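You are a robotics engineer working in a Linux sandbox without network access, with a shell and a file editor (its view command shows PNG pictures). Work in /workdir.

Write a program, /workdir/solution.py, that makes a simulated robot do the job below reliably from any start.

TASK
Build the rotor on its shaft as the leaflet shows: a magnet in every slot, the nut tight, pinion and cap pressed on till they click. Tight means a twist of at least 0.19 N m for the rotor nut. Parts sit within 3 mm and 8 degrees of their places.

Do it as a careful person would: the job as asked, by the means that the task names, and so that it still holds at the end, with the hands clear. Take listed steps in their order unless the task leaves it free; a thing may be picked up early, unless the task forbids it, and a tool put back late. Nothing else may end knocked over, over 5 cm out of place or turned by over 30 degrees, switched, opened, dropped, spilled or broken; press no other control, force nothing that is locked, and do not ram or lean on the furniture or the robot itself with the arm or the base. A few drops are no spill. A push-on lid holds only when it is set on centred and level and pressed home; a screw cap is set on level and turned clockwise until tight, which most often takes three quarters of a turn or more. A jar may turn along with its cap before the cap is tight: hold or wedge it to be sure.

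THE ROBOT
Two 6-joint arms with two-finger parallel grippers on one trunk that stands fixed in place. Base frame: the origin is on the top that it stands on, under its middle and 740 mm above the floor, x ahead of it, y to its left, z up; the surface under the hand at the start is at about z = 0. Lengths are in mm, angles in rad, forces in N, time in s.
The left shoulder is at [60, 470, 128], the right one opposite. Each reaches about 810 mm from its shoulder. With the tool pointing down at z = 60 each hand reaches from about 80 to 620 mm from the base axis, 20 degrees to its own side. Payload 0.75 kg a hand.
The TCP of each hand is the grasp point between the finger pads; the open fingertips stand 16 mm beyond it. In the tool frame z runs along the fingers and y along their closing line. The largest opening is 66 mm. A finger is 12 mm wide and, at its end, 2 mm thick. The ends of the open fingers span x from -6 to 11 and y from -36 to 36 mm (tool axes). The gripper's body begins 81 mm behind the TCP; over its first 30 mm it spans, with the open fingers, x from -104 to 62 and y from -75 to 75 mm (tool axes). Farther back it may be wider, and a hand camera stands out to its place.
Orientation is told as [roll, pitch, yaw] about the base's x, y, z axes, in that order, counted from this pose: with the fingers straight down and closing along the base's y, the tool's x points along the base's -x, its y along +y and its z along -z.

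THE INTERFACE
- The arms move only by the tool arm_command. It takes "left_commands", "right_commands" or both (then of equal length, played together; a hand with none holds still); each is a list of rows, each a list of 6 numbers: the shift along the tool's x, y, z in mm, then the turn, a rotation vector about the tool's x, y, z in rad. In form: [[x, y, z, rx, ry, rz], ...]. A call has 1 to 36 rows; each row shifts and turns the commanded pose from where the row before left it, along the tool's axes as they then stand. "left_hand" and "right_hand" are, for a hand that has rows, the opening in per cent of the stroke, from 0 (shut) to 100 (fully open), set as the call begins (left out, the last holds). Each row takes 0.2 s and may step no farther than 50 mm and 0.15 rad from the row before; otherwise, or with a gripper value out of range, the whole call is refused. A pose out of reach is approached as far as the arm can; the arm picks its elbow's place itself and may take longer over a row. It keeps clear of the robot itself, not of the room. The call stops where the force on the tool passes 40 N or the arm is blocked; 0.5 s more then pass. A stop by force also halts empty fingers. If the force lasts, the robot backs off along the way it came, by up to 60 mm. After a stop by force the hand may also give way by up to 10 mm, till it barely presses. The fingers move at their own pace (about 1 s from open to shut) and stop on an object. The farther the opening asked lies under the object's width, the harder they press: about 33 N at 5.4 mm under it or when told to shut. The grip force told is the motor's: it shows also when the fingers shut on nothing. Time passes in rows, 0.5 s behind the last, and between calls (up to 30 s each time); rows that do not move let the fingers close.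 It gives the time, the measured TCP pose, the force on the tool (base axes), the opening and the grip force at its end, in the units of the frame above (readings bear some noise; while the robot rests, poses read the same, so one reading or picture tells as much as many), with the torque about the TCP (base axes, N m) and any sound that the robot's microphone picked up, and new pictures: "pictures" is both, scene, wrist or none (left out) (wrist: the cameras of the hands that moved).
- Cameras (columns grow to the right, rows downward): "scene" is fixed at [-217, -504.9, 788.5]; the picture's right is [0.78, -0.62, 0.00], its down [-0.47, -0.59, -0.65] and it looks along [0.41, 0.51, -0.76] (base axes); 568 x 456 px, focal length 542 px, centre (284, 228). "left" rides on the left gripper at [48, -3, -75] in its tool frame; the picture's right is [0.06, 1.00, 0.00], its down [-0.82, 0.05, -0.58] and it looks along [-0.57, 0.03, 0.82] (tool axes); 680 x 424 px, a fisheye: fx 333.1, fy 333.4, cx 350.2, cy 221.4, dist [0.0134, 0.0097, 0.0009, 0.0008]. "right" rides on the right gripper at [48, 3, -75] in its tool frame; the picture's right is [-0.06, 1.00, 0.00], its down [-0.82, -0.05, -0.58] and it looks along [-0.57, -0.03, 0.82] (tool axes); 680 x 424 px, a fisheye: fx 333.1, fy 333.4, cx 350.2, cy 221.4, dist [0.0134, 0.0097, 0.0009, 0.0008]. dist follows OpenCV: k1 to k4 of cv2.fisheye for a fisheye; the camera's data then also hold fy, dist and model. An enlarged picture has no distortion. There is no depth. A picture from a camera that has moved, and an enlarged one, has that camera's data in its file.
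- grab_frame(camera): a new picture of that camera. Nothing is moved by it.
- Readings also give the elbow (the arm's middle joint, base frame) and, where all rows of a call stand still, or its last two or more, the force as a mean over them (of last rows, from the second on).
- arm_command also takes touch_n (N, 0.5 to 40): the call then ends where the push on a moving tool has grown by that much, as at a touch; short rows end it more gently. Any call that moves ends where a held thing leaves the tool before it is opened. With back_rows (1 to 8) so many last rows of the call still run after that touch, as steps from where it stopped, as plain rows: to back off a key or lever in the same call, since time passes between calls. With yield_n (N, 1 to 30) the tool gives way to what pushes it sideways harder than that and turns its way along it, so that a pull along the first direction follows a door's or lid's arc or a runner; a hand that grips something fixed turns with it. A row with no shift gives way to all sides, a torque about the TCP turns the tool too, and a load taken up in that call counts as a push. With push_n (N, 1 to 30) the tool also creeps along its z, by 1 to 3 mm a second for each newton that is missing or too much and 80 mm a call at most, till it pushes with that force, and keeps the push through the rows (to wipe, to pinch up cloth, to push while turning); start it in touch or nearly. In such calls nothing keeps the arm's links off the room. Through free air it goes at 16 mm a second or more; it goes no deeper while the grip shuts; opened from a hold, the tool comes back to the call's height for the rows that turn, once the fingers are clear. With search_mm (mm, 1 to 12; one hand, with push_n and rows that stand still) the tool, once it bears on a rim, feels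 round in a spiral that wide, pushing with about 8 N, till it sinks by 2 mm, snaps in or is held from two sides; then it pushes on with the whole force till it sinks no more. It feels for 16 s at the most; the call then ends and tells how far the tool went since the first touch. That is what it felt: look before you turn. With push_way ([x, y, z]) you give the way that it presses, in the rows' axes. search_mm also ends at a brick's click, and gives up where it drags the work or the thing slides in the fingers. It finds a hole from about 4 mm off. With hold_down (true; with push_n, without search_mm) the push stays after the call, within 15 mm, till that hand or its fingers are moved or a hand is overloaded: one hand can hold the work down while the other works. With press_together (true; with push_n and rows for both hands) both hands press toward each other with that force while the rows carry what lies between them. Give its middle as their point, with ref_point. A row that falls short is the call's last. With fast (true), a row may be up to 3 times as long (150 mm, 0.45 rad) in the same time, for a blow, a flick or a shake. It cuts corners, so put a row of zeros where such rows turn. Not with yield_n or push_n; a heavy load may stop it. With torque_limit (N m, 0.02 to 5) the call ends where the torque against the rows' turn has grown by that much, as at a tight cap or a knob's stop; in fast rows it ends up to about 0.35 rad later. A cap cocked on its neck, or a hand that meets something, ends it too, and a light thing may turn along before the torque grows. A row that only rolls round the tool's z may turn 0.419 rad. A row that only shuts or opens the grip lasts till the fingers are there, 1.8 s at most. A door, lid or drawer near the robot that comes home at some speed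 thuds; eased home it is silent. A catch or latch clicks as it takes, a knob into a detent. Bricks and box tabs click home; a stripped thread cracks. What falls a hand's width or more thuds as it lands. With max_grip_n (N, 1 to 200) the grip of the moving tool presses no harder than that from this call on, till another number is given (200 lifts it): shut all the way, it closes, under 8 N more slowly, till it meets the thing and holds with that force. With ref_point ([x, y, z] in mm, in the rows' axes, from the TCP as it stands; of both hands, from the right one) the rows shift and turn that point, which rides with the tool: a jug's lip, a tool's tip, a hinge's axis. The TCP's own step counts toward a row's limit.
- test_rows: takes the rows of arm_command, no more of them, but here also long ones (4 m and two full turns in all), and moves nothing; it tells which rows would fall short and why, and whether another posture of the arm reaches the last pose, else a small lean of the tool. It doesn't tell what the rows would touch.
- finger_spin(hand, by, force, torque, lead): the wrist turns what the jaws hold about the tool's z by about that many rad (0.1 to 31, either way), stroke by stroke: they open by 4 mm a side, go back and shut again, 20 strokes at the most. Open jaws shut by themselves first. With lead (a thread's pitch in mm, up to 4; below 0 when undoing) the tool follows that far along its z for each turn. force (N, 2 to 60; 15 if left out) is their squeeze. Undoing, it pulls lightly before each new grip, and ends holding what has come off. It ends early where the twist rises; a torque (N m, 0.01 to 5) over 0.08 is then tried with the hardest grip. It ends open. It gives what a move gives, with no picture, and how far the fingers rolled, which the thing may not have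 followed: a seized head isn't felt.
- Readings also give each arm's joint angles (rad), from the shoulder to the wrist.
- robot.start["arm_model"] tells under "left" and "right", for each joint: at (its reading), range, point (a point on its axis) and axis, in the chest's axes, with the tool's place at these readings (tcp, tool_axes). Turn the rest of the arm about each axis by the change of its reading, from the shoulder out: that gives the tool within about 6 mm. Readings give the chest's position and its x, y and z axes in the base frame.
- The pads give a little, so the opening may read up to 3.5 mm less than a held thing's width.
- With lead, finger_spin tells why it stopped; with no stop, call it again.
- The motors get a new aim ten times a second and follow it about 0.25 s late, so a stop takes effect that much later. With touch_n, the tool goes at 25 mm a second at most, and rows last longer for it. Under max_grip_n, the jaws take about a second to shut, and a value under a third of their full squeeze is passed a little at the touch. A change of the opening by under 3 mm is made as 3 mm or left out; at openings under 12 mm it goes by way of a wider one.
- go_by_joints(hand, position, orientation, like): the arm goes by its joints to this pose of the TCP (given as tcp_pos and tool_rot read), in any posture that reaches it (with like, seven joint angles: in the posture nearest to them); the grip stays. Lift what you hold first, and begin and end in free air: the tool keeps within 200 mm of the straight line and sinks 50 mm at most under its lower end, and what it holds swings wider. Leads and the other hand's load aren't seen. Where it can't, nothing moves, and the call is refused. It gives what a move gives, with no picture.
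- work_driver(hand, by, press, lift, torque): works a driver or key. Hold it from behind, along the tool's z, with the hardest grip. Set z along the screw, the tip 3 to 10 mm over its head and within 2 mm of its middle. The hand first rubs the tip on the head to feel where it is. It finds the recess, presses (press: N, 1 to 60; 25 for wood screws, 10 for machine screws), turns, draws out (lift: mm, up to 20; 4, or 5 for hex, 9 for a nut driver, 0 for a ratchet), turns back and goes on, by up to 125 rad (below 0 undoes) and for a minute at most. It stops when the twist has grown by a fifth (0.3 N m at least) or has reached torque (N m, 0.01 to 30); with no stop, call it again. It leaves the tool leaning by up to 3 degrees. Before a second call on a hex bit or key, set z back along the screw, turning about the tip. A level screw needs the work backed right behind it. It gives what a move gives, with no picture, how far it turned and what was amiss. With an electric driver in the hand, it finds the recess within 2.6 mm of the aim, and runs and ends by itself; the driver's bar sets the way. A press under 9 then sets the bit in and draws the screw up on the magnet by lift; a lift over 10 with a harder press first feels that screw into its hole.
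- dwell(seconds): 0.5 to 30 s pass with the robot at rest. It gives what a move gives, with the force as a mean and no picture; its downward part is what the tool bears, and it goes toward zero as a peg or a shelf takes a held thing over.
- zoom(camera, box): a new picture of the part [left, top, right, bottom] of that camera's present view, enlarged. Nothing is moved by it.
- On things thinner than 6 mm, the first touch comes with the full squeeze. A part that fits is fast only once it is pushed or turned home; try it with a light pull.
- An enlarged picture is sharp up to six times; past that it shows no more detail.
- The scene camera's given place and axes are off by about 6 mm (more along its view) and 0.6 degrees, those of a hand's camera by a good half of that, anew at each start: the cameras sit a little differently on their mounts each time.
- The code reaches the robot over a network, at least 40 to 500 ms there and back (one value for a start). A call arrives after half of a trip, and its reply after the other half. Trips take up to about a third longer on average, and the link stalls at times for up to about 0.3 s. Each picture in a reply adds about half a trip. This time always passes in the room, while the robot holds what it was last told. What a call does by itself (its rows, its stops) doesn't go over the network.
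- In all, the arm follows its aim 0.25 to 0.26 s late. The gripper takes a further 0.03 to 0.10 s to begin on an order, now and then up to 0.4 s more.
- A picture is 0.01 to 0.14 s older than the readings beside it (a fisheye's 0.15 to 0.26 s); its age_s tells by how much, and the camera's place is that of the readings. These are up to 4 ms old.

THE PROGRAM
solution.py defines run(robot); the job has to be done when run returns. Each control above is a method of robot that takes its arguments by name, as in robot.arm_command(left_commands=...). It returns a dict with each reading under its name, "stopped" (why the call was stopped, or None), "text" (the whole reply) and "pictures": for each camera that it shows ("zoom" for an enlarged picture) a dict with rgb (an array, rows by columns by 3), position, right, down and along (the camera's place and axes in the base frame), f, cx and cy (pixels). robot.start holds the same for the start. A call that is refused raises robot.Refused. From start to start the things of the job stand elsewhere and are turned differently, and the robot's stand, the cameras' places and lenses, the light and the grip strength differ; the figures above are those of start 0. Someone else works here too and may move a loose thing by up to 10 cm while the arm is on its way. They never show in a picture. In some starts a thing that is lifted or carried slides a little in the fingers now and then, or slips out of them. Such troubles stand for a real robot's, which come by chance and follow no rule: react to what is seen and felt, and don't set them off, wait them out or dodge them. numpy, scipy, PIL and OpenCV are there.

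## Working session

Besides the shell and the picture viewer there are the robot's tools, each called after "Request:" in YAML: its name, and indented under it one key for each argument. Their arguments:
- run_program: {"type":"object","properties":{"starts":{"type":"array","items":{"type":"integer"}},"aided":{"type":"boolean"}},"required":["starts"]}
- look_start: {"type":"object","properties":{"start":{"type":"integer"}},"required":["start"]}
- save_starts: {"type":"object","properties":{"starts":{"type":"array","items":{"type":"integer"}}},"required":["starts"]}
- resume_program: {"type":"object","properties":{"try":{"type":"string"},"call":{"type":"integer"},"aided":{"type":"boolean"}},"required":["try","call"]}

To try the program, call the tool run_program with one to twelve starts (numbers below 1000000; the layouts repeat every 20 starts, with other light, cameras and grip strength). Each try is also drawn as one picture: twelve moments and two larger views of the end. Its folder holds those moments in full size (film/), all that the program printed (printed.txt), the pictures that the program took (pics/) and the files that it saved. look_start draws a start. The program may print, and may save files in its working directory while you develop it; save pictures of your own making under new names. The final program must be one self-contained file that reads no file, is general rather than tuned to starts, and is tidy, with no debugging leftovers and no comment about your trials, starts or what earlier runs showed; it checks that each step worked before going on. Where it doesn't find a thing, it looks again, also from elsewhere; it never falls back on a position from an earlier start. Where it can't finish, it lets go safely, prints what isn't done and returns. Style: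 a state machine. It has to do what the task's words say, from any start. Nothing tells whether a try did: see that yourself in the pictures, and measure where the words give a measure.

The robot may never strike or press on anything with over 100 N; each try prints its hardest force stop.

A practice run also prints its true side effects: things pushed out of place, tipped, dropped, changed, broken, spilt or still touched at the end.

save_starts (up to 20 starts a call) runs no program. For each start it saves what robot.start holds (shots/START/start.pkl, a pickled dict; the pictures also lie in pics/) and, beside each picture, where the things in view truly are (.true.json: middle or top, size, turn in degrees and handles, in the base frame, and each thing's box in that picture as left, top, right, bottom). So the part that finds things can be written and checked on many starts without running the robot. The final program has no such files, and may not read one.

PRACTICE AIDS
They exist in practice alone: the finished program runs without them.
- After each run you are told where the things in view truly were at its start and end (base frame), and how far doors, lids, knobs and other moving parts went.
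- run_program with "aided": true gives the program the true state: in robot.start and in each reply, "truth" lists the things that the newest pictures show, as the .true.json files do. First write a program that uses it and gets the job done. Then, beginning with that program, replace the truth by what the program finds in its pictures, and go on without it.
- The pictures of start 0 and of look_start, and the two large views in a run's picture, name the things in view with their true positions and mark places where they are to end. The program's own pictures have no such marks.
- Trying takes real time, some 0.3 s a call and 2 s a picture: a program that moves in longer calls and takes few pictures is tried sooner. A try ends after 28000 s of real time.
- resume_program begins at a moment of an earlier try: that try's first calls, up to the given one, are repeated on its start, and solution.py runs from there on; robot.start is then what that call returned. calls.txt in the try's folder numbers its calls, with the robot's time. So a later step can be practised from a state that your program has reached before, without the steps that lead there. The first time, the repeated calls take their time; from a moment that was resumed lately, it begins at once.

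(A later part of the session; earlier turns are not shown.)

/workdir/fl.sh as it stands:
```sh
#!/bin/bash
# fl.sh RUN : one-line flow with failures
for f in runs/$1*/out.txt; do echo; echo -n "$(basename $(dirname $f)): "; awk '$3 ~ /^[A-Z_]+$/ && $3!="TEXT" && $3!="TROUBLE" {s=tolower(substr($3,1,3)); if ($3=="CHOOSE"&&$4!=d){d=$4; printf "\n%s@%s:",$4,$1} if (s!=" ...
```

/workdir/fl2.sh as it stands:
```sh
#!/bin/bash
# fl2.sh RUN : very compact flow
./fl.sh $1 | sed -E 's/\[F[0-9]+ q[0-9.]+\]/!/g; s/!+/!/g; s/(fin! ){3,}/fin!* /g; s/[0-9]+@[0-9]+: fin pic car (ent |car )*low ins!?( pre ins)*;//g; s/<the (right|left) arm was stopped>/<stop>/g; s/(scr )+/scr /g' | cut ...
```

Request:
run_program:
  starts: [124,125,126,127,128,129,130,131,132,133,134,135]

```text
start 124: the program ran to its end; ended at 1493 s after 698 calls; force stops 0; side effects: none; picture: runs/052_start124/film.png
truly, at the start (base frame, mm): brass end ring middle [99.0, 107.0, 4.0], turned -178.0 degrees; brass end ring middle [61.0, 265.0, 4.0], turned 163.0 degrees; slotted rotor core middle [198.0, 203.0, 10.0], turned -167.0 degrees; slotted rotor core middle [178.0, 294.0, 10.0], turned -173.0 degrees; rotor magnet middle [113.0, -47.0, 16.0], turned -97.0 degrees; rotor magnet middle [108.0, -83.0, 16.0], turned -97.0 degrees; rotor magnet middle [104.0, -119.0, 16.0], turned -97.0 degrees; rotor magnet middle [100.0, -154.0, 16.0], turned -97.0 degrees; rotor magnet middle [96.0, -190.0, 16.0], turned -97.0 degrees; rotor magnet middle [91.0, -226.0, 16.0], turned -97.0 degrees; rotor magnet middle [178.0, -55.0, 16.0], turned -97.0 degrees; rotor magnet middle [174.0, -91.0, 16.0], turned -97.0 degrees; rotor magnet middle [170.0, -126.0, 16.0], turned -97.0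 degrees; rotor magnet middle [165.0, -162.0, 16.0], turned -97.0 degrees; rotor magnet middle [161.0, -198.0, 16.0], turned -97.0 degrees; rotor magnet middle [157.0, -234.0, 16.0], turned -97.0 degrees
truly, at the end (base frame, mm): brass end ring middle [200.0, 40.0, 50.0], turned 178.0 degrees; brass end ring middle [200.0, 40.0, 98.0], turned 178.0 degrees; slotted rotor core middle [200.0, 40.0, 64.0], turned 178.0 degrees; slotted rotor core middle [200.0, 40.0, 84.0], turned 177.0 degrees; pinion bearing middle [200.0, 40.0, 133.0], turned -32.0 degrees; rotor nut middle [200.0, 40.0, 107.0], turned 36.0 degrees; sun pinion middle [200.0, 40.0, 124.0], turned 180.0 degrees; retaining cap middle [200.0, 40.0, 145.0], turned 76.0 degrees; pinion block middle [268.0, -119.0, 10.0], turned -82.0 degrees; magnet comb middle [135.0, -141.0, 6.0], turned -97.0 degrees; rotor shaft middle [200.0, 40.0, 63.0], turned 179.0 degrees; leaflet middle [435.0, 45.0, 133.0], turned -97.0 degrees
The nut is tightened with 0.40 N m.
The pinion is pressed on; its click was heard.
The cap is pressed on; its click was heard.

start 125: the program ran to its end; ended at 1472 s after 704 calls; force stops 0; side effects: none; picture: runs/052_start125/film.png
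truly, at the start (base frame, mm): brass end ring middle [59.0, 198.0, 4.0], turned -136.0 degrees; brass end ring middle [75.0, 321.0, 4.0], turned 138.0 degrees; slotted rotor core middle [69.0, 96.0, 10.0], turned 167.0 degrees; slotted rotor core middle [186.0, 289.0, 10.0], turned -136.0 degrees; rotor magnet middle [93.0, -107.0, 16.0], turned -84.0 degrees; rotor magnet middle [97.0, -143.0, 16.0], turned -84.0 degrees; rotor magnet middle [101.0, -178.0, 16.0], turned -84.0 degrees; rotor magnet middle [105.0, -214.0, 16.0], turned -84.0 degrees; rotor magnet middle [109.0, -250.0, 16.0], turned -84.0 degrees; rotor magnet middle [113.0, -286.0, 16.0], turned -84.0 degrees; rotor magnet middle [158.0, -100.0, 16.0], turned -84.0 degrees; rotor magnet middle [162.0, -135.0, 16.0], turned -84.0 degrees; rotor magnet middle [166.0, -171.0, 16.0], turned -84.0 degrees; rotor magnet middle [170.0, -207.0, 16.0], turned -84.0 degrees; rotor magnet middle [174.0, -243.0, 16.0], turned -84.0 degrees; rotor magnet middle [178.0, -279.0, 16.0], turned -84.0 degrees
truly, at the end (base frame, mm): brass end ring middle [200.0, 40.0, 98.0], turned 177.0 degrees; brass end ring middle [200.0, 40.0, 50.0], turned 178.0 degrees; slotted rotor core middle [200.0, 40.0, 84.0], turned 180.0 degrees; slotted rotor core middle [200.0, 40.0, 64.0], turned 179.0 degrees; pinion bearing middle [169.0, 154.0, 5.0], turned -95.0 degrees; rotor nut middle [200.0, 40.0, 107.0], turned 157.0 degrees; sun pinion middle [223.0, 98.0, 11.0], turned -17.0 degrees; retaining cap middle [326.0, -137.0, 8.0], turned -73.0 degrees; magnet comb middle [136.0, -193.0, 6.0], turned -84.0 degrees; rotor shaft middle [200.0, 40.0, 63.0], turned 178.0 degrees; pinion block middle [252.0, -65.0, 10.0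], turned -79.0 degrees; leaflet middle [483.0, 79.0, 133.0], turned -81.0 degrees
The nut is tightened with 0.37 N m.
Not done (no pinion is to be found): pinion, bearing, cap

start 126: the program ran to its end; ended at 1256 s after 600 calls; force stops 0; side effects: none; picture: runs/052_start126/film.png
truly, at the start (base frame, mm): brass end ring middle [58.0, 150.0, 4.0], turned -149.0 degrees; brass end ring middle [63.0, 311.0, 4.0], turned 140.0 degrees; slotted rotor core middle [103.0, 63.0, 10.0], turned 168.0 degrees; slotted rotor core middle [193.0, 181.0, 10.0], turned -134.0 degrees; rotor magnet middle [23.0, -97.0, 16.0], turned -86.0 degrees; rotor magnet middle [26.0, -133.0, 16.0], turned -86.0 degrees; rotor magnet middle [28.0, -169.0, 16.0], turned -86.0 degrees; rotor magnet middle [30.0, -205.0, 16.0], turned -86.0 degrees; rotor magnet middle [33.0, -241.0, 16.0], turned -86.0 degrees; rotor magnet middle [35.0, -277.0, 16.0], turned -86.0 degrees; rotor magnet middle [89.0, -93.0, 16.0], turned -86.0 degrees; rotor magnet middle [92.0, -129.0, 16.0], turned -86.0 degrees; rotor magnet middle [94.0, -165.0, 16.0], turned -86.0 degrees; rotor magnet middle [96.0, -201.0, 16.0], turned -86.0 degrees; rotor magnet middle [99.0, -237.0, 16.0], turned -86.0 degrees; rotor magnet middle [101.0, -272.0, 16.0], turned -86.0 degrees
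truly, at the end (base frame, mm): brass end ring middle [200.0, 40.0, 50.0], turned 180.0 degrees; brass end ring middle [200.0, 40.0, 98.0], turned 177.0 degrees; slotted rotor core middle [200.0, 40.0, 84.0], turned 178.0 degrees; slotted rotor core middle [200.0, 40.0, 64.0], turned 178.0 degrees; pinion bearing middle [200.0, 40.0, 133.0], turned -14.0 degrees; rotor nut middle [200.0, 40.0, 107.0], turned 94.0 degrees; sun pinion middle [200.0, 40.0, 124.0], turned 180.0 degrees; retaining cap middle [200.0, 40.0, 145.0], turned -107.0 degrees; magnet comb middle [62.0, -185.0, 6.0], turned -86.0 degrees; pinion block middle [265.0, -93.0, 10.0], turned -99.0 degrees; rotor shaft middle [200.0, 40.0, 63.0], turned 178.0 degrees
The nut is tightened with 0.42 N m.
The pinion is pressed on; its click was heard.
The cap is pressed on; its click was heard.

start 127: the program ran to its end; ended at 1793 s after 823 calls; force stops 0; side effects: none; picture: runs/052_start127/film.png
truly, at the start (base frame, mm): brass end ring middle [22.0, 117.0, 4.0], turned -172.0 degrees; brass end ring middle [33.0, 268.0, 4.0], turned 166.0 degrees; slotted rotor core middle [150.0, 156.0, 10.0], turned -173.0 degrees; slotted rotor core middle [176.0, 288.0, 10.0], turned -165.0 degrees; rotor magnet middle [21.0, -125.0, 16.0], turned -79.0 degrees; rotor magnet middle [28.0, -161.0, 16.0], turned -79.0 degrees; rotor magnet middle [35.0, -196.0, 16.0], turned -79.0 degrees; rotor magnet middle [41.0, -231.0, 16.0], turned -79.0 degrees; rotor magnet middle [48.0, -267.0, 16.0], turned -79.0 degrees; rotor magnet middle [55.0, -302.0, 16.0], turned -79.0 degrees; rotor magnet middle [86.0, -113.0, 16.0], turned -79.0 degrees; rotor magnet middle [93.0, -148.0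, 16.0], turned -79.0 degrees; rotor magnet middle [99.0, -184.0, 16.0], turned -79.0 degrees; rotor magnet middle [106.0, -219.0, 16.0], turned -79.0 degrees; rotor magnet middle [113.0, -254.0, 16.0], turned -79.0 degrees; rotor magnet middle [120.0, -290.0, 16.0], turned -79.0 degrees
truly, at the end (base frame, mm): brass end ring middle [150.0, -10.0, 50.0], turned 178.0 degrees; brass end ring middle [150.0, -10.0, 98.0], turned 178.0 degrees; slotted rotor core middle [150.0, -10.0, 64.0], turned 177.0 degrees; slotted rotor core middle [150.0, -10.0, 84.0], turned 178.0 degrees; pinion bearing middle [156.0, -398.0, 15.0], turned 95.0 degrees; rotor nut middle [150.0, -10.0, 107.0], turned 97.0 degrees; sun pinion middle [150.0, -10.0, 124.0], turned 45.0 degrees; retaining cap middle [188.0, -250.0, 8.0], turned -91.0 degrees; magnet comb middle [70.0, -207.0, 6.0], turned -79.0 degrees; pinion block middle [208.0, -116.0, 10.0], turned -110.0 degrees; leaflet middle [414.0, -99.0, 133.0], turned -108.0 degrees
The nut is tightened with 0.37 N m.
The pinion is pressed on; its click was heard.
Not done (no bearing is to be found): bearing, cap

start 128: the program ran to its end; ended at 1343 s after 706 calls; force stops 0; side effects: none; picture: runs/052_start128/film.png
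truly, at the start (base frame, mm): brass end ring middle [32.0, 192.0, 4.0], turned -151.0 degrees; brass end ring middle [49.0, 297.0, 4.0], turned 171.0 degrees; slotted rotor core middle [164.0, 184.0, 10.0], turned 168.0 degrees; slotted rotor core middle [192.0, 302.0, 10.0], turned -163.0 degrees; rotor magnet middle [58.0, -85.0, 16.0], turned -88.0 degrees; rotor magnet middle [60.0, -121.0, 16.0], turned -88.0 degrees; rotor magnet middle [61.0, -157.0, 16.0], turned -88.0 degrees; rotor magnet middle [63.0, -193.0, 16.0], turned -88.0 degrees; rotor magnet middle [64.0, -229.0, 16.0], turned -88.0 degrees; rotor magnet middle [66.0, -265.0, 16.0], turned -88.0 degrees; rotor magnet middle [124.0, -82.0, 16.0], turned -88.0 degrees; rotor magnet middle [125.0, -118.0, 16.0], turned -88.0 degrees; rotor magnet middle [127.0, -154.0, 16.0], turned -88.0 degrees; rotor magnet middle [129.0, -190.0, 16.0], turned -88.0 degrees; rotor magnet middle [130.0, -226.0, 16.0], turned -88.0 degrees; rotor magnet middle [132.0, -262.0, 16.0], turned -88.0 degrees
truly, at the end (base frame, mm): brass end ring middle [200.0, 40.0, 98.0], turned 179.0 degrees; brass end ring middle [200.0, 40.0, 50.0], turned -180.0 degrees; slotted rotor core middle [200.0, 40.0, 64.0], turned 179.0 degrees; slotted rotor core middle [200.0, 40.0, 84.0], turned 178.0 degrees; pinion bearing middle [200.0, 40.0, 133.0], turned -43.0 degrees; rotor nut middle [200.0, 40.0, 107.0], turned 94.0 degrees; sun pinion middle [200.0, 40.0, 124.0], turned 165.0 degrees; retaining cap middle [200.0, 40.0, 145.0], turned -88.0 degrees; magnet comb middle [95.0, -174.0, 6.0], turned -88.0 degrees; rotor shaft middle [200.0, 40.0, 63.0], turned 179.0 degrees; leaflet middle [477.0, 99.0, 133.0], turned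 -98.0 degrees; pinion block middle [292.0, -46.0, 10.0], turned -58.0 degrees
The nut is tightened with 0.40 N m.
The pinion is pressed on; its click was heard.
The cap is pressed on; its click was heard.

start 129: the program ran to its end; ended at 1445 s after 699 calls; force stops 0; side effects: none; picture: runs/052_start129/film.png
truly, at the start (base frame, mm): brass end ring middle [22.0, 118.0, 4.0], turned -126.0 degrees; brass end ring middle [81.0, 235.0, 4.0], turned -179.0 degrees; slotted rotor core middle [195.0, 187.0, 10.0], turned 143.0 degrees; slotted rotor core middle [229.0, 328.0, 10.0], turned -164.0 degrees; rotor magnet middle [109.0, -111.0, 16.0], turned -112.0 degrees; rotor magnet middle [96.0, -145.0, 16.0], turned -112.0 degrees; rotor magnet middle [82.0, -178.0, 16.0], turned -112.0 degrees; rotor magnet middle [69.0, -211.0, 16.0], turned -112.0 degrees; rotor magnet middle [55.0, -245.0, 16.0], turned -112.0 degrees; rotor magnet middle [42.0, -278.0, 16.0], turned -112.0 degrees; rotor magnet middle [170.0, -136.0, 16.0], turned -112.0 degrees; rotor magnet middle [157.0, -169.0, 16.0], turned -112.0 degrees; rotor magnet middle [143.0, -203.0, 16.0], turned -112.0 degrees; rotor magnet middle [130.0, -236.0, 16.0], turned -112.0 degrees; rotor magnet middle [117.0, -269.0, 16.0], turned -112.0 degrees; rotor magnet middle [103.0, -303.0, 16.0], turned -112.0 degrees
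truly, at the end (base frame, mm): brass end ring middle [200.0, 40.0, 98.0], turned 177.0 degrees; brass end ring middle [200.0, 40.0, 50.0], turned 177.0 degrees; slotted rotor core middle [200.0, 40.0, 64.0], turned -179.0 degrees; slotted rotor core middle [200.0, 40.0, 84.0], turned 179.0 degrees; pinion bearing middle [200.0, 40.0, 133.0], turned -4.0 degrees; rotor nut middle [200.0, 40.0, 107.0], turned -85.0 degrees; sun pinion middle [200.0, 40.0, 124.0], turned 60.0 degrees; retaining cap middle [200.0, 40.0, 145.0], turned 118.0 degrees; magnet comb middle [106.0, -207.0, 6.0], turned -112.0 degrees; pinion block middle [255.0, -63.0, 10.0], turned -98.0 degrees
The nut is tightened with 0.40 N m.
The pinion is pressed on; its click was heard.
The cap is pressed on; its click was heard.

start 130: the program ran to its end; ended at 1772 s after 847 calls; force stops 0; side effects: ipm cap on the floor; picture: runs/052_start130/film.png
truly, at the start (base frame, mm): brass end ring middle [30.0, 148.0, 4.0], turned -164.0 degrees; brass end ring middle [69.0, 320.0, 4.0], turned 118.0 degrees; slotted rotor core middle [191.0, 166.0, 10.0], turned 133.0 degrees; slotted rotor core middle [192.0, 299.0, 10.0], turned -158.0 degrees; rotor magnet middle [35.0, -100.0, 16.0], turned -86.0 degrees; rotor magnet middle [37.0, -136.0, 16.0], turned -86.0 degrees; rotor magnet middle [40.0, -171.0, 16.0], turned -86.0 degrees; rotor magnet middle [42.0, -207.0, 16.0], turned -86.0 degrees; rotor magnet middle [44.0, -243.0, 16.0], turned -86.0 degrees; rotor magnet middle [47.0, -279.0, 16.0], turned -86.0 degrees; rotor magnet middle [101.0, -95.0, 16.0], turned -86.0 degrees; rotor magnet middle [103.0, -131.0, 16.0], turned -86.0 degrees; rotor magnet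 middle [105.0, -167.0, 16.0], turned -86.0 degrees; rotor magnet middle [108.0, -203.0, 16.0], turned -86.0 degrees; rotor magnet middle [110.0, -239.0, 16.0], turned -86.0 degrees; rotor magnet middle [113.0, -275.0, 16.0], turned -86.0 degrees
truly, at the end (base frame, mm): brass end ring middle [200.0, 40.0, 50.0], turned 179.0 degrees; brass end ring middle [200.0, 40.0, 98.0], turned 178.0 degrees; slotted rotor core middle [200.0, 40.0, 64.0], turned 180.0 degrees; slotted rotor core middle [200.0, 40.0, 84.0], turned 179.0 degrees; pinion bearing middle [200.0, 40.0, 133.0], turned -46.0 degrees; rotor nut middle [200.0, 40.0, 107.0], turned -144.0 degrees; sun pinion middle [200.0, 40.0, 124.0], turned -104.0 degrees; magnet comb middle [74.0, -187.0, 6.0], turned -86.0 degrees; leaflet middle [482.0, 115.0, 133.0], turned -95.0 degrees
The nut is tightened with 0.41 N m.
The pinion is pressed on; its click was heard.
Not done (no cap is to be found): cap

start 131: the program ran to its end; ended at 1452 s after 753 calls; force stops 0; side effects: ipm block tipped; picture: runs/052_start131/film.png
truly, at the start (base frame, mm): brass end ring middle [42.0, 151.0, 4.0], turned -131.0 degrees; brass end ring middle [102.0, 290.0, 4.0], turned 132.0 degrees; slotted rotor core middle [181.0, 187.0, 10.0], turned 170.0 degrees; slotted rotor core middle [227.0, 340.0, 10.0], turned 172.0 degrees; rotor magnet middle [74.0, -94.0, 16.0], turned -99.0 degrees; rotor magnet middle [68.0, -130.0, 16.0], turned -99.0 degrees; rotor magnet middle [63.0, -166.0, 16.0], turned -99.0 degrees; rotor magnet middle [57.0, -201.0, 16.0], turned -99.0 degrees; rotor magnet middle [52.0, -237.0, 16.0], turned -99.0 degrees; rotor magnet middle [46.0, -272.0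, 16.0], turned -99.0 degrees; rotor magnet middle [139.0, -104.0, 16.0], turned -99.0 degrees; rotor magnet middle [133.0, -140.0, 16.0], turned -99.0 degrees; rotor magnet middle [128.0, -176.0, 16.0], turned -99.0 degrees; rotor magnet middle [123.0, -211.0, 16.0], turned -99.0 degrees; rotor magnet middle [117.0, -247.0, 16.0], turned -99.0 degrees; rotor magnet middle [112.0, -282.0, 16.0], turned -99.0 degrees
truly, at the end (base frame, mm): 
The nut is tightened with 0.38 N m.
Not done (no pinion is to be found): pinion, bearing, cap

start 132: the program ran to its end; ended at 1589 s after 775 calls; force stops 0; side effects: none; picture: runs/052_start132/film.png
truly, at the start (base frame, mm): brass end ring middle [25.0, 187.0, 4.0], turned -143.0 degrees; brass end ring middle [117.0, 228.0, 4.0], turned -173.0 degrees; slotted rotor core middle [202.0, 158.0, 10.0], turned 162.0 degrees; slotted rotor core middle [259.0, 329.0, 10.0], turned -168.0 degrees; rotor magnet middle [109.0, -117.0, 16.0], turned -117.0 degrees; rotor magnet middle [93.0, -150.0, 16.0], turned -117.0 degrees; rotor magnet middle [76.0, -182.0, 16.0], turned -117.0 degrees; rotor magnet middle [60.0, -214.0, 16.0], turned -117.0 degrees; rotor magnet middle [43.0, -246.0, 16.0], turned -117.0 degrees; rotor magnet middle [27.0, -278.0, 16.0], turned -117.0 degrees; rotor magnet middle [168.0, -148.0, 16.0], turned -117.0 degrees; rotor magnet middle [151.0, -180.0, 16.0], turned -117.0 degrees; rotor magnet middle [135.0, -212.0, 16.0], turned -117.0 degrees; rotor magnet middle [119.0, -244.0, 16.0], turned -117.0 degrees; rotor magnet middle [102.0, -276.0, 16.0], turned -117.0 degrees; rotor magnet middle [86.0, -308.0, 16.0], turned -117.0 degrees
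truly, at the end (base frame, mm): brass end ring middle [200.0, 40.0, 98.0], turned 178.0 degrees; brass end ring middle [200.0, 40.0, 50.0], turned 178.0 degrees; slotted rotor core middle [200.0, 40.0, 84.0], turned 177.0 degrees; slotted rotor core middle [200.0, 40.0, 64.0], turned 178.0 degrees; pinion bearing middle [200.0, 40.0, 133.0], turned -113.0 degrees; rotor nut middle [200.0, 40.0, 107.0], turned 155.0 degrees; sun pinion middle [200.0, 40.0, 124.0], turned -121.0 degrees; retaining cap middle [200.0, 40.0, 145.0], turned 145.0 degrees; magnet comb middle [97.0, -212.0, 6.0], turned -117.0 degrees; pinion block middle [249.0, -116.0, 10.0], turned -88.0 degrees
The nut is tightened with 0.39 N m.
The pinion is pressed on; its click was heard.
The cap is pressed on; its click was heard.

start 133: the program ran to its end; ended at 1184 s after 553 calls; force stops 0; side effects: none; picture: runs/052_start133/film.png
truly, at the start (base frame, mm): brass end ring middle [99.0, 15.0, 4.0], turned -171.0 degrees; brass end ring middle [54.0, 104.0, 4.0], turned 154.0 degrees; slotted rotor core middle [199.0, 91.0, 10.0], turned 134.0 degrees; slotted rotor core middle [198.0, 213.0, 10.0], turned -169.0 degrees; rotor magnet middle [3.0, -152.0, 16.0], turned -65.0 degrees; rotor magnet middle [17.0, -185.0, 16.0], turned -65.0 degrees; rotor magnet middle [32.0, -218.0, 16.0], turned -65.0 degrees; rotor magnet middle [47.0, -250.0, 16.0], turned -65.0 degrees; rotor magnet middle [62.0, -283.0, 16.0], turned -65.0 degrees; rotor magnet middle [77.0, -316.0, 16.0], turned -65.0 degrees; rotor magnet middle [63.0, -125.0, 16.0], turned -65.0 degrees; rotor magnet middle [78.0, -157.0, 16.0], turned -65.0 degrees; rotor magnet middle [92.0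, -190.0, 16.0], turned -65.0 degrees; rotor magnet middle [107.0, -223.0, 16.0], turned -65.0 degrees; rotor magnet middle [122.0, -256.0, 16.0], turned -65.0 degrees; rotor magnet middle [137.0, -288.0, 16.0], turned -65.0 degrees
truly, at the end (base frame, mm): brass end ring middle [99.0, 15.0, 4.0], turned -171.0 degrees; brass end ring middle [200.0, -60.0, 50.0], turned -180.0 degrees; slotted rotor core middle [200.0, -60.0, 64.0], turned 179.0 degrees; slotted rotor core middle [200.0, -60.0, 84.0], turned 178.0 degrees; rotor magnet middle [233.0, -115.0, 3.0], turned 70.0 degrees; rotor magnet middle [201.0, -39.0, 84.0], turned -92.0 degrees; rotor magnet middle [218.0, -51.0, 84.0], turned 28.0 degrees; rotor magnet middle [217.0, -71.0, 84.0], turned -33.0 degrees; rotor magnet middle [181.0, -70.0, 84.0], turned -151.0 degrees; pinion bearing middle [300.0, 197.0, 5.0], turned -67.0 degrees; rotor nut middle [267.0, 12.0, 5.0], turned -93.0 degrees; sun pinion middle [248.0, -167.0, 30.0], turned -121.0 degrees; retaining cap middle [285.0, -255.0, 8.0], turned -57.0 degrees; pinion block middle [248.0, -167.0, 10.0], turned -112.0 degrees; magnet comb middle [70.0, -220.0, 6.0], turned -65.0 degrees; rotor shaft middle [200.0, -60.0, 63.0], turned 180.0 degrees
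Not done (no magnet is to be found): magnet, ring, nut, pinion, bearing, cap

start 134: the program ran to its end; ended at 1320 s after 696 calls; force stops 0; side effects: none; picture: runs/052_start134/film.png
truly, at the start (base frame, mm): brass end ring middle [104.0, 97.0, 4.0], turned -141.0 degrees; brass end ring middle [77.0, 239.0, 4.0], turned 156.0 degrees; slotted rotor core middle [201.0, 90.0, 10.0], turned 156.0 degrees; slotted rotor core middle [198.0, 263.0, 10.0], turned -161.0 degrees; rotor magnet middle [0.0, -150.0, 16.0], turned -71.0 degrees; rotor magnet middle [12.0, -184.0, 16.0], turned -71.0 degrees; rotor magnet middle [24.0, -218.0, 16.0], turned -71.0 degrees; rotor magnet middle [36.0, -252.0, 16.0], turned -71.0 degrees; rotor magnet middle [48.0, -286.0, 16.0], turned -71.0 degrees; rotor magnet middle [60.0, -320.0, 16.0], turned -71.0 degrees; rotor magnet middle [62.0, -128.0, 16.0], turned -71.0 degrees; rotor magnet middle [74.0, -162.0, 16.0], turned -71.0 degrees; rotor magnet middle [86.0, -196.0, 16.0], turned -71.0 degrees; rotor magnet middle [98.0, -230.0, 16.0], turned -71.0 degrees; rotor magnet middle [110.0, -264.0, 16.0], turned -71.0 degrees; rotor magnet middle [122.0, -298.0, 16.0], turned -71.0 degrees
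truly, at the end (base frame, mm): brass end ring middle [200.0, -10.0, 50.0], turned 178.0 degrees; brass end ring middle [200.0, -10.0, 98.0], turned 180.0 degrees; slotted rotor core middle [200.0, -10.0, 64.0], turned 179.0 degrees; slotted rotor core middle [200.0, -10.0, 84.0], turned 179.0 degrees; pinion bearing middle [200.0, -10.0, 133.0], turned -72.0 degrees; rotor nut middle [200.0, -10.0, 107.0], turned -24.0 degrees; sun pinion middle [200.0, -10.0, 124.0], turned 178.0 degrees; retaining cap middle [200.0, -10.0, 145.0], turned 164.0 degrees; pinion block middle [226.0, -163.0, 10.0], turned -123.0 degrees; leaflet middle [420.0, -144.0, 133.0], turned -92.0 degrees; magnet comb middle [61.0, -224.0, 6.0], turned -71.0 degrees
The nut is tightened with 0.37 N m.
The pinion is pressed on; its click was heard.
The cap is pressed on; its click was heard.

start 135: the program ran to its end; ended at 1897 s after 1018 calls; force stops 0; side effects: none; picture: runs/052_start135/film.png
truly, at the start (base frame, mm): brass end ring middle [82.0, 194.0, 4.0], turned -162.0 degrees; brass end ring middle [145.0, 319.0, 4.0], turned 125.0 degrees; slotted rotor core middle [75.0, 84.0, 10.0], turned 172.0 degrees; slotted rotor core middle [191.0, 194.0, 10.0], turned -129.0 degrees; rotor magnet middle [119.0, -109.0, 16.0], turned -88.0 degrees; rotor magnet middle [120.0, -145.0, 16.0], turned -88.0 degrees; rotor magnet middle [122.0, -181.0, 16.0], turned -88.0 degrees; rotor magnet middle [123.0, -217.0, 16.0], turned -88.0 degrees; rotor magnet middle [125.0, -253.0, 16.0], turned -88.0 degrees; rotor magnet middle [126.0, -289.0, 16.0], turned -88.0 degrees; rotor magnet middle [185.0, -106.0, 16.0], turned -88.0 degrees; rotor magnet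 middle [186.0, -142.0, 16.0], turned -88.0 degrees; rotor magnet middle [188.0, -178.0, 16.0], turned -88.0 degrees; rotor magnet middle [189.0, -214.0, 16.0], turned -88.0 degrees; rotor magnet middle [191.0, -250.0, 16.0], turned -88.0 degrees; rotor magnet middle [192.0, -286.0, 16.0], turned -88.0 degrees
truly, at the end (base frame, mm): brass end ring middle [201.0, 40.0, 50.0], turned 180.0 degrees; brass end ring middle [200.0, 40.0, 98.0], turned 180.0 degrees; slotted rotor core middle [200.0, 39.0, 84.0], turned 179.0 degrees; slotted rotor core middle [201.0, 40.0, 64.0], turned -179.0 degrees; pinion bearing middle [242.0, 308.0, 5.0], turned -103.0 degrees; rotor nut middle [331.0, 241.0, 12.0], turned 152.0 degrees; sun pinion middle [276.0, -74.0, 30.0], turned -97.0 degrees; retaining cap middle [248.0, -160.0, 8.0], turned -118.0 degrees; magnet comb middle [156.0, -197.0, 6.0], turned -88.0 degrees; pinion block middle [276.0, -74.0, 10.0], turned -97.0 degrees; rotor shaft middle [200.0, 40.0, 63.0], turned 180.0 degrees
Not done (no nut is to be found): nut, pinion, bearing, cap
```

```bash
cd /workdir; W=700 ./fl2.sh 052 | sed -E 's/ fin pic car ent low ins//g; s/fin pic car inj <stop> rec/DROP/g'; grep -l CRASH runs/052*/out.txt; awk '/CHOOSE 17/{f=1} f' runs/052_start131/out.txt | grep -v CHOOSE | cut -c1-130 | head -24
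```

```text
052_start124:  pre;8@224: DROP sur;12@331: DROP sur;14@402: sur fet410 rig rig!;16@481: DROP sur fin pic car ent low scr tig ins;20@696: fin;
052_start125:  pre fin pic car ent! low ins;1@62: DROP sur fin pic car <stop> rec sur fin pic <stop> rec sur;9@303: DROP sur;14@429: sur fet438! rig fet453 rig rig!;16@522: fin pic car ent low scr tig ins;17@592: DROP ins! <the pinion is not on its seat> rec sur sur fin! fin <there is no way to a pose> rec sur fin fin! fin <there is no way to a pose> rec sur fin fin! sur sur sur fin <there is no way to a pose> rec sur sur <no pinion is to be found> giv fin;
052_start126:  pre! DROP sur;14@327: DROP sur fet349! rig rig!;16@410: DROP sur fin pic car ent low scr tig ins;20@598: fin;
052_start127:  pre;5@148: DROP sur;8@257: DROP sur;14@411: sur fet420! <the fingers missed the fallen magnet> rec sur fet438 fet438! fet441! fet446! fet449! sur fet460! fet462! fet464! sur fet476! rig fet492 rig rig!;16@554: fin sur fin fet562 rig fin pic car ent low scr tig ins;18@689: DROP ins! <the bearing is not on its seat> rec sur fin! fet724! fin! fet729! fin! fet733! fin! fet738! sur fin! fet750! fin! fet755! fin! fet761! fin! fet766! sur sur sur sur sur fin fet810 sur sur <no bearing is to be found> giv fin;
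052_start128:  pre DROP sur;5@171: DROP sur!;8@252: fin pic car ent low <the core does not pass the key> rec car! ent car ent car ent low ins;14@412: sur fet421! rig rig!;15@467: fin! sur;16@499: DROP sur fin pic car ent low scr tig ins;20@704: fin;
052_start129:  pre fin pic <the fingers missed the ring> rec sur DROP sur;2@115: DROP ins! swe ins! <the magnet is not on its seat> rec sur;14@407: sur fet416 rig rig!;16@488: fin pic car! ent low scr tig ins;18@619: DROP sur pre ins;20@697: fin;
052_start130:  pre;5@147: DROP sur fin pic car ent ent low ins!;6@194: fin sur;7@219: fin sur;9@281: fin sur;10@313: fin sur;14@405: sur fet414 rig rig!;15@460: DROP sur;16@498: fin pic car ent low scr tig ins;19@676: DROP ins <the cap is not on its seat> rec sur fin! fet705! fin fet708! fin! fet713! fin! fet717! fin fet720! fin fet723! fin <there is no way to a pose> rec sur fin! fet736! fin fet738! fin fet741! fin fet743! fin fet746! fin <there is no way to a 
052_start131:  pre fin! sur DROP sur;1@96: fin pic <the fingers met something beside the core> rec sur;14@369: DROP sur fet391! rig rig!;15@436: fin pic car ent low <the ring does not pass the key> rec car! ent car! <the seat of the ring does not show> rec car! <the seat of the ring does not show> rec put <stop> rec car! ent car! ent car! ent low <the ring does not pass the key> rec car ent low ins;16@596: fin pic car ent low scr tig ins;17@669: DROP sur sur sur sur sur sur sur fin sur sur <no pinion is to be found> giv fin;
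052_start132:  pre;1@72: DROP ins! <the core is not on its seat> rec sur;8@240: fin pic car ent! low <the core does not pass the key> rec car! ent! car ent! car ent! car ent! car ent! car ent! car ent! low ins;10@373: DROP sur;14@469: sur sur fet487! fet489! fet492! rig rig!;16@556: fin pic car! ent low scr tig ins;18@677: DROP sur pre ins pre ins;20@773: fin;
052_start133:  pre;1@67: DROP sur;4@157: DROP ins! swe ins! <the magnet is not on its seat> rec sur;14@438: sur fet447! <the fingers missed the fallen magnet> rec sur fet465 sur fet473 fet473 <the fingers missed the fallen magnet> rec sur fet490! sur fet500! sur fet511 <the fingers missed the fallen magnet> rec sur fet527 <the fingers missed the fallen magnet> rec sur fet545 fet546! fet549 sur <no magnet is to be found> giv fin;
052_start134:  pre DROP sur;14@380: DROP sur fet399! rig rig!;16@477: fin pic car ent low scr tig ins;18@603: DROP sur fin fet624 fin! fet626! fin! fet631! fin! fet635! pre ins;20@694: fin;
052_start135:  pre;8@216: DROP sur fin pic car ent! car ent! car ent! car ent! car ent! car ent! car ent! car ent! car! <the seat of the core does not show> rec car ent! car ent! car ent! car ent! car ent! car! ent! car! ent! car! ent! car! ent! car! ent! car! ent! car! <the seat of the core does not show> rec put fin pic car ent! car ent! car ent! car ent! car ent! car ent! car ent! low ins;9@694: DROP sur;14@818: sur fet827! rig fet844 rig rig!;15@890: fin pic car! ent low ins;16@916: fin sur fin fet926! fin fet928 rig DROP sur sur sur sur sur sur sur su
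 670 1307.5 FIND 17 pinion
 672 1312.8   see 226 r bench r10.5 q0.95 v1.00 s0 hand[ 0.4 -0.  -0.7  0.1 -2.2 -1.1] own[  -0.5   -0.5    0.    -0.4   -0.2 -198
 672 1312.8 PICK 17 pinion
 676 1319.6   see 227 r hand r10.5 q0.93 v0.75 s0 hand[-0. -0.  0.  0.  0.  0.] own[-0.1 -0.1  0.1  0.4  0.9 -0.8]
 676 1319.6 CARRY 17 pinion
 677 1322.0   INJECT drop 0.28 [272.2, -112.1, 159.9]
 678 1323.8   TEXT arm_command None heard: thud, thud
 679 1325.0 TROUBLE the right arm was stopped
 679 1325.0 RECOVER 17 pinion
 681 1327.2 SURVEY 17 pinion
 689 1338.8 SURVEY 17 pinion
 698 1354.8 SURVEY 17 pinion
 706 1367.1 SURVEY 17 pinion
 715 1382.6 SURVEY 17 pinion
 723 1395.3 SURVEY 17 pinion
 732 1415.2 SURVEY 17 pinion
 740 1427.5 FIND 17 pinion
 740 1427.5 SURVEY 17 pinion
 749 1443.6 SURVEY 17 pinion
 749 1443.6 TROUBLE no pinion is to be found
 749 1443.6 GIVE_UP 17 pinion
 751 1446.7 FINISH 17 pinion
```

```bash
cd /workdir && wc -l src/*.py
```

```text
   84 src/a_geom.py
  204 src/b_arm.py
  130 src/c_shapes.py
  168 src/d_vision.py
   71 src/e_eye.py
   98 src/f_bench.py
  129 src/g_hand.py
  406 src/h_work.py
  453 src/i_job.py
 1743 total
```

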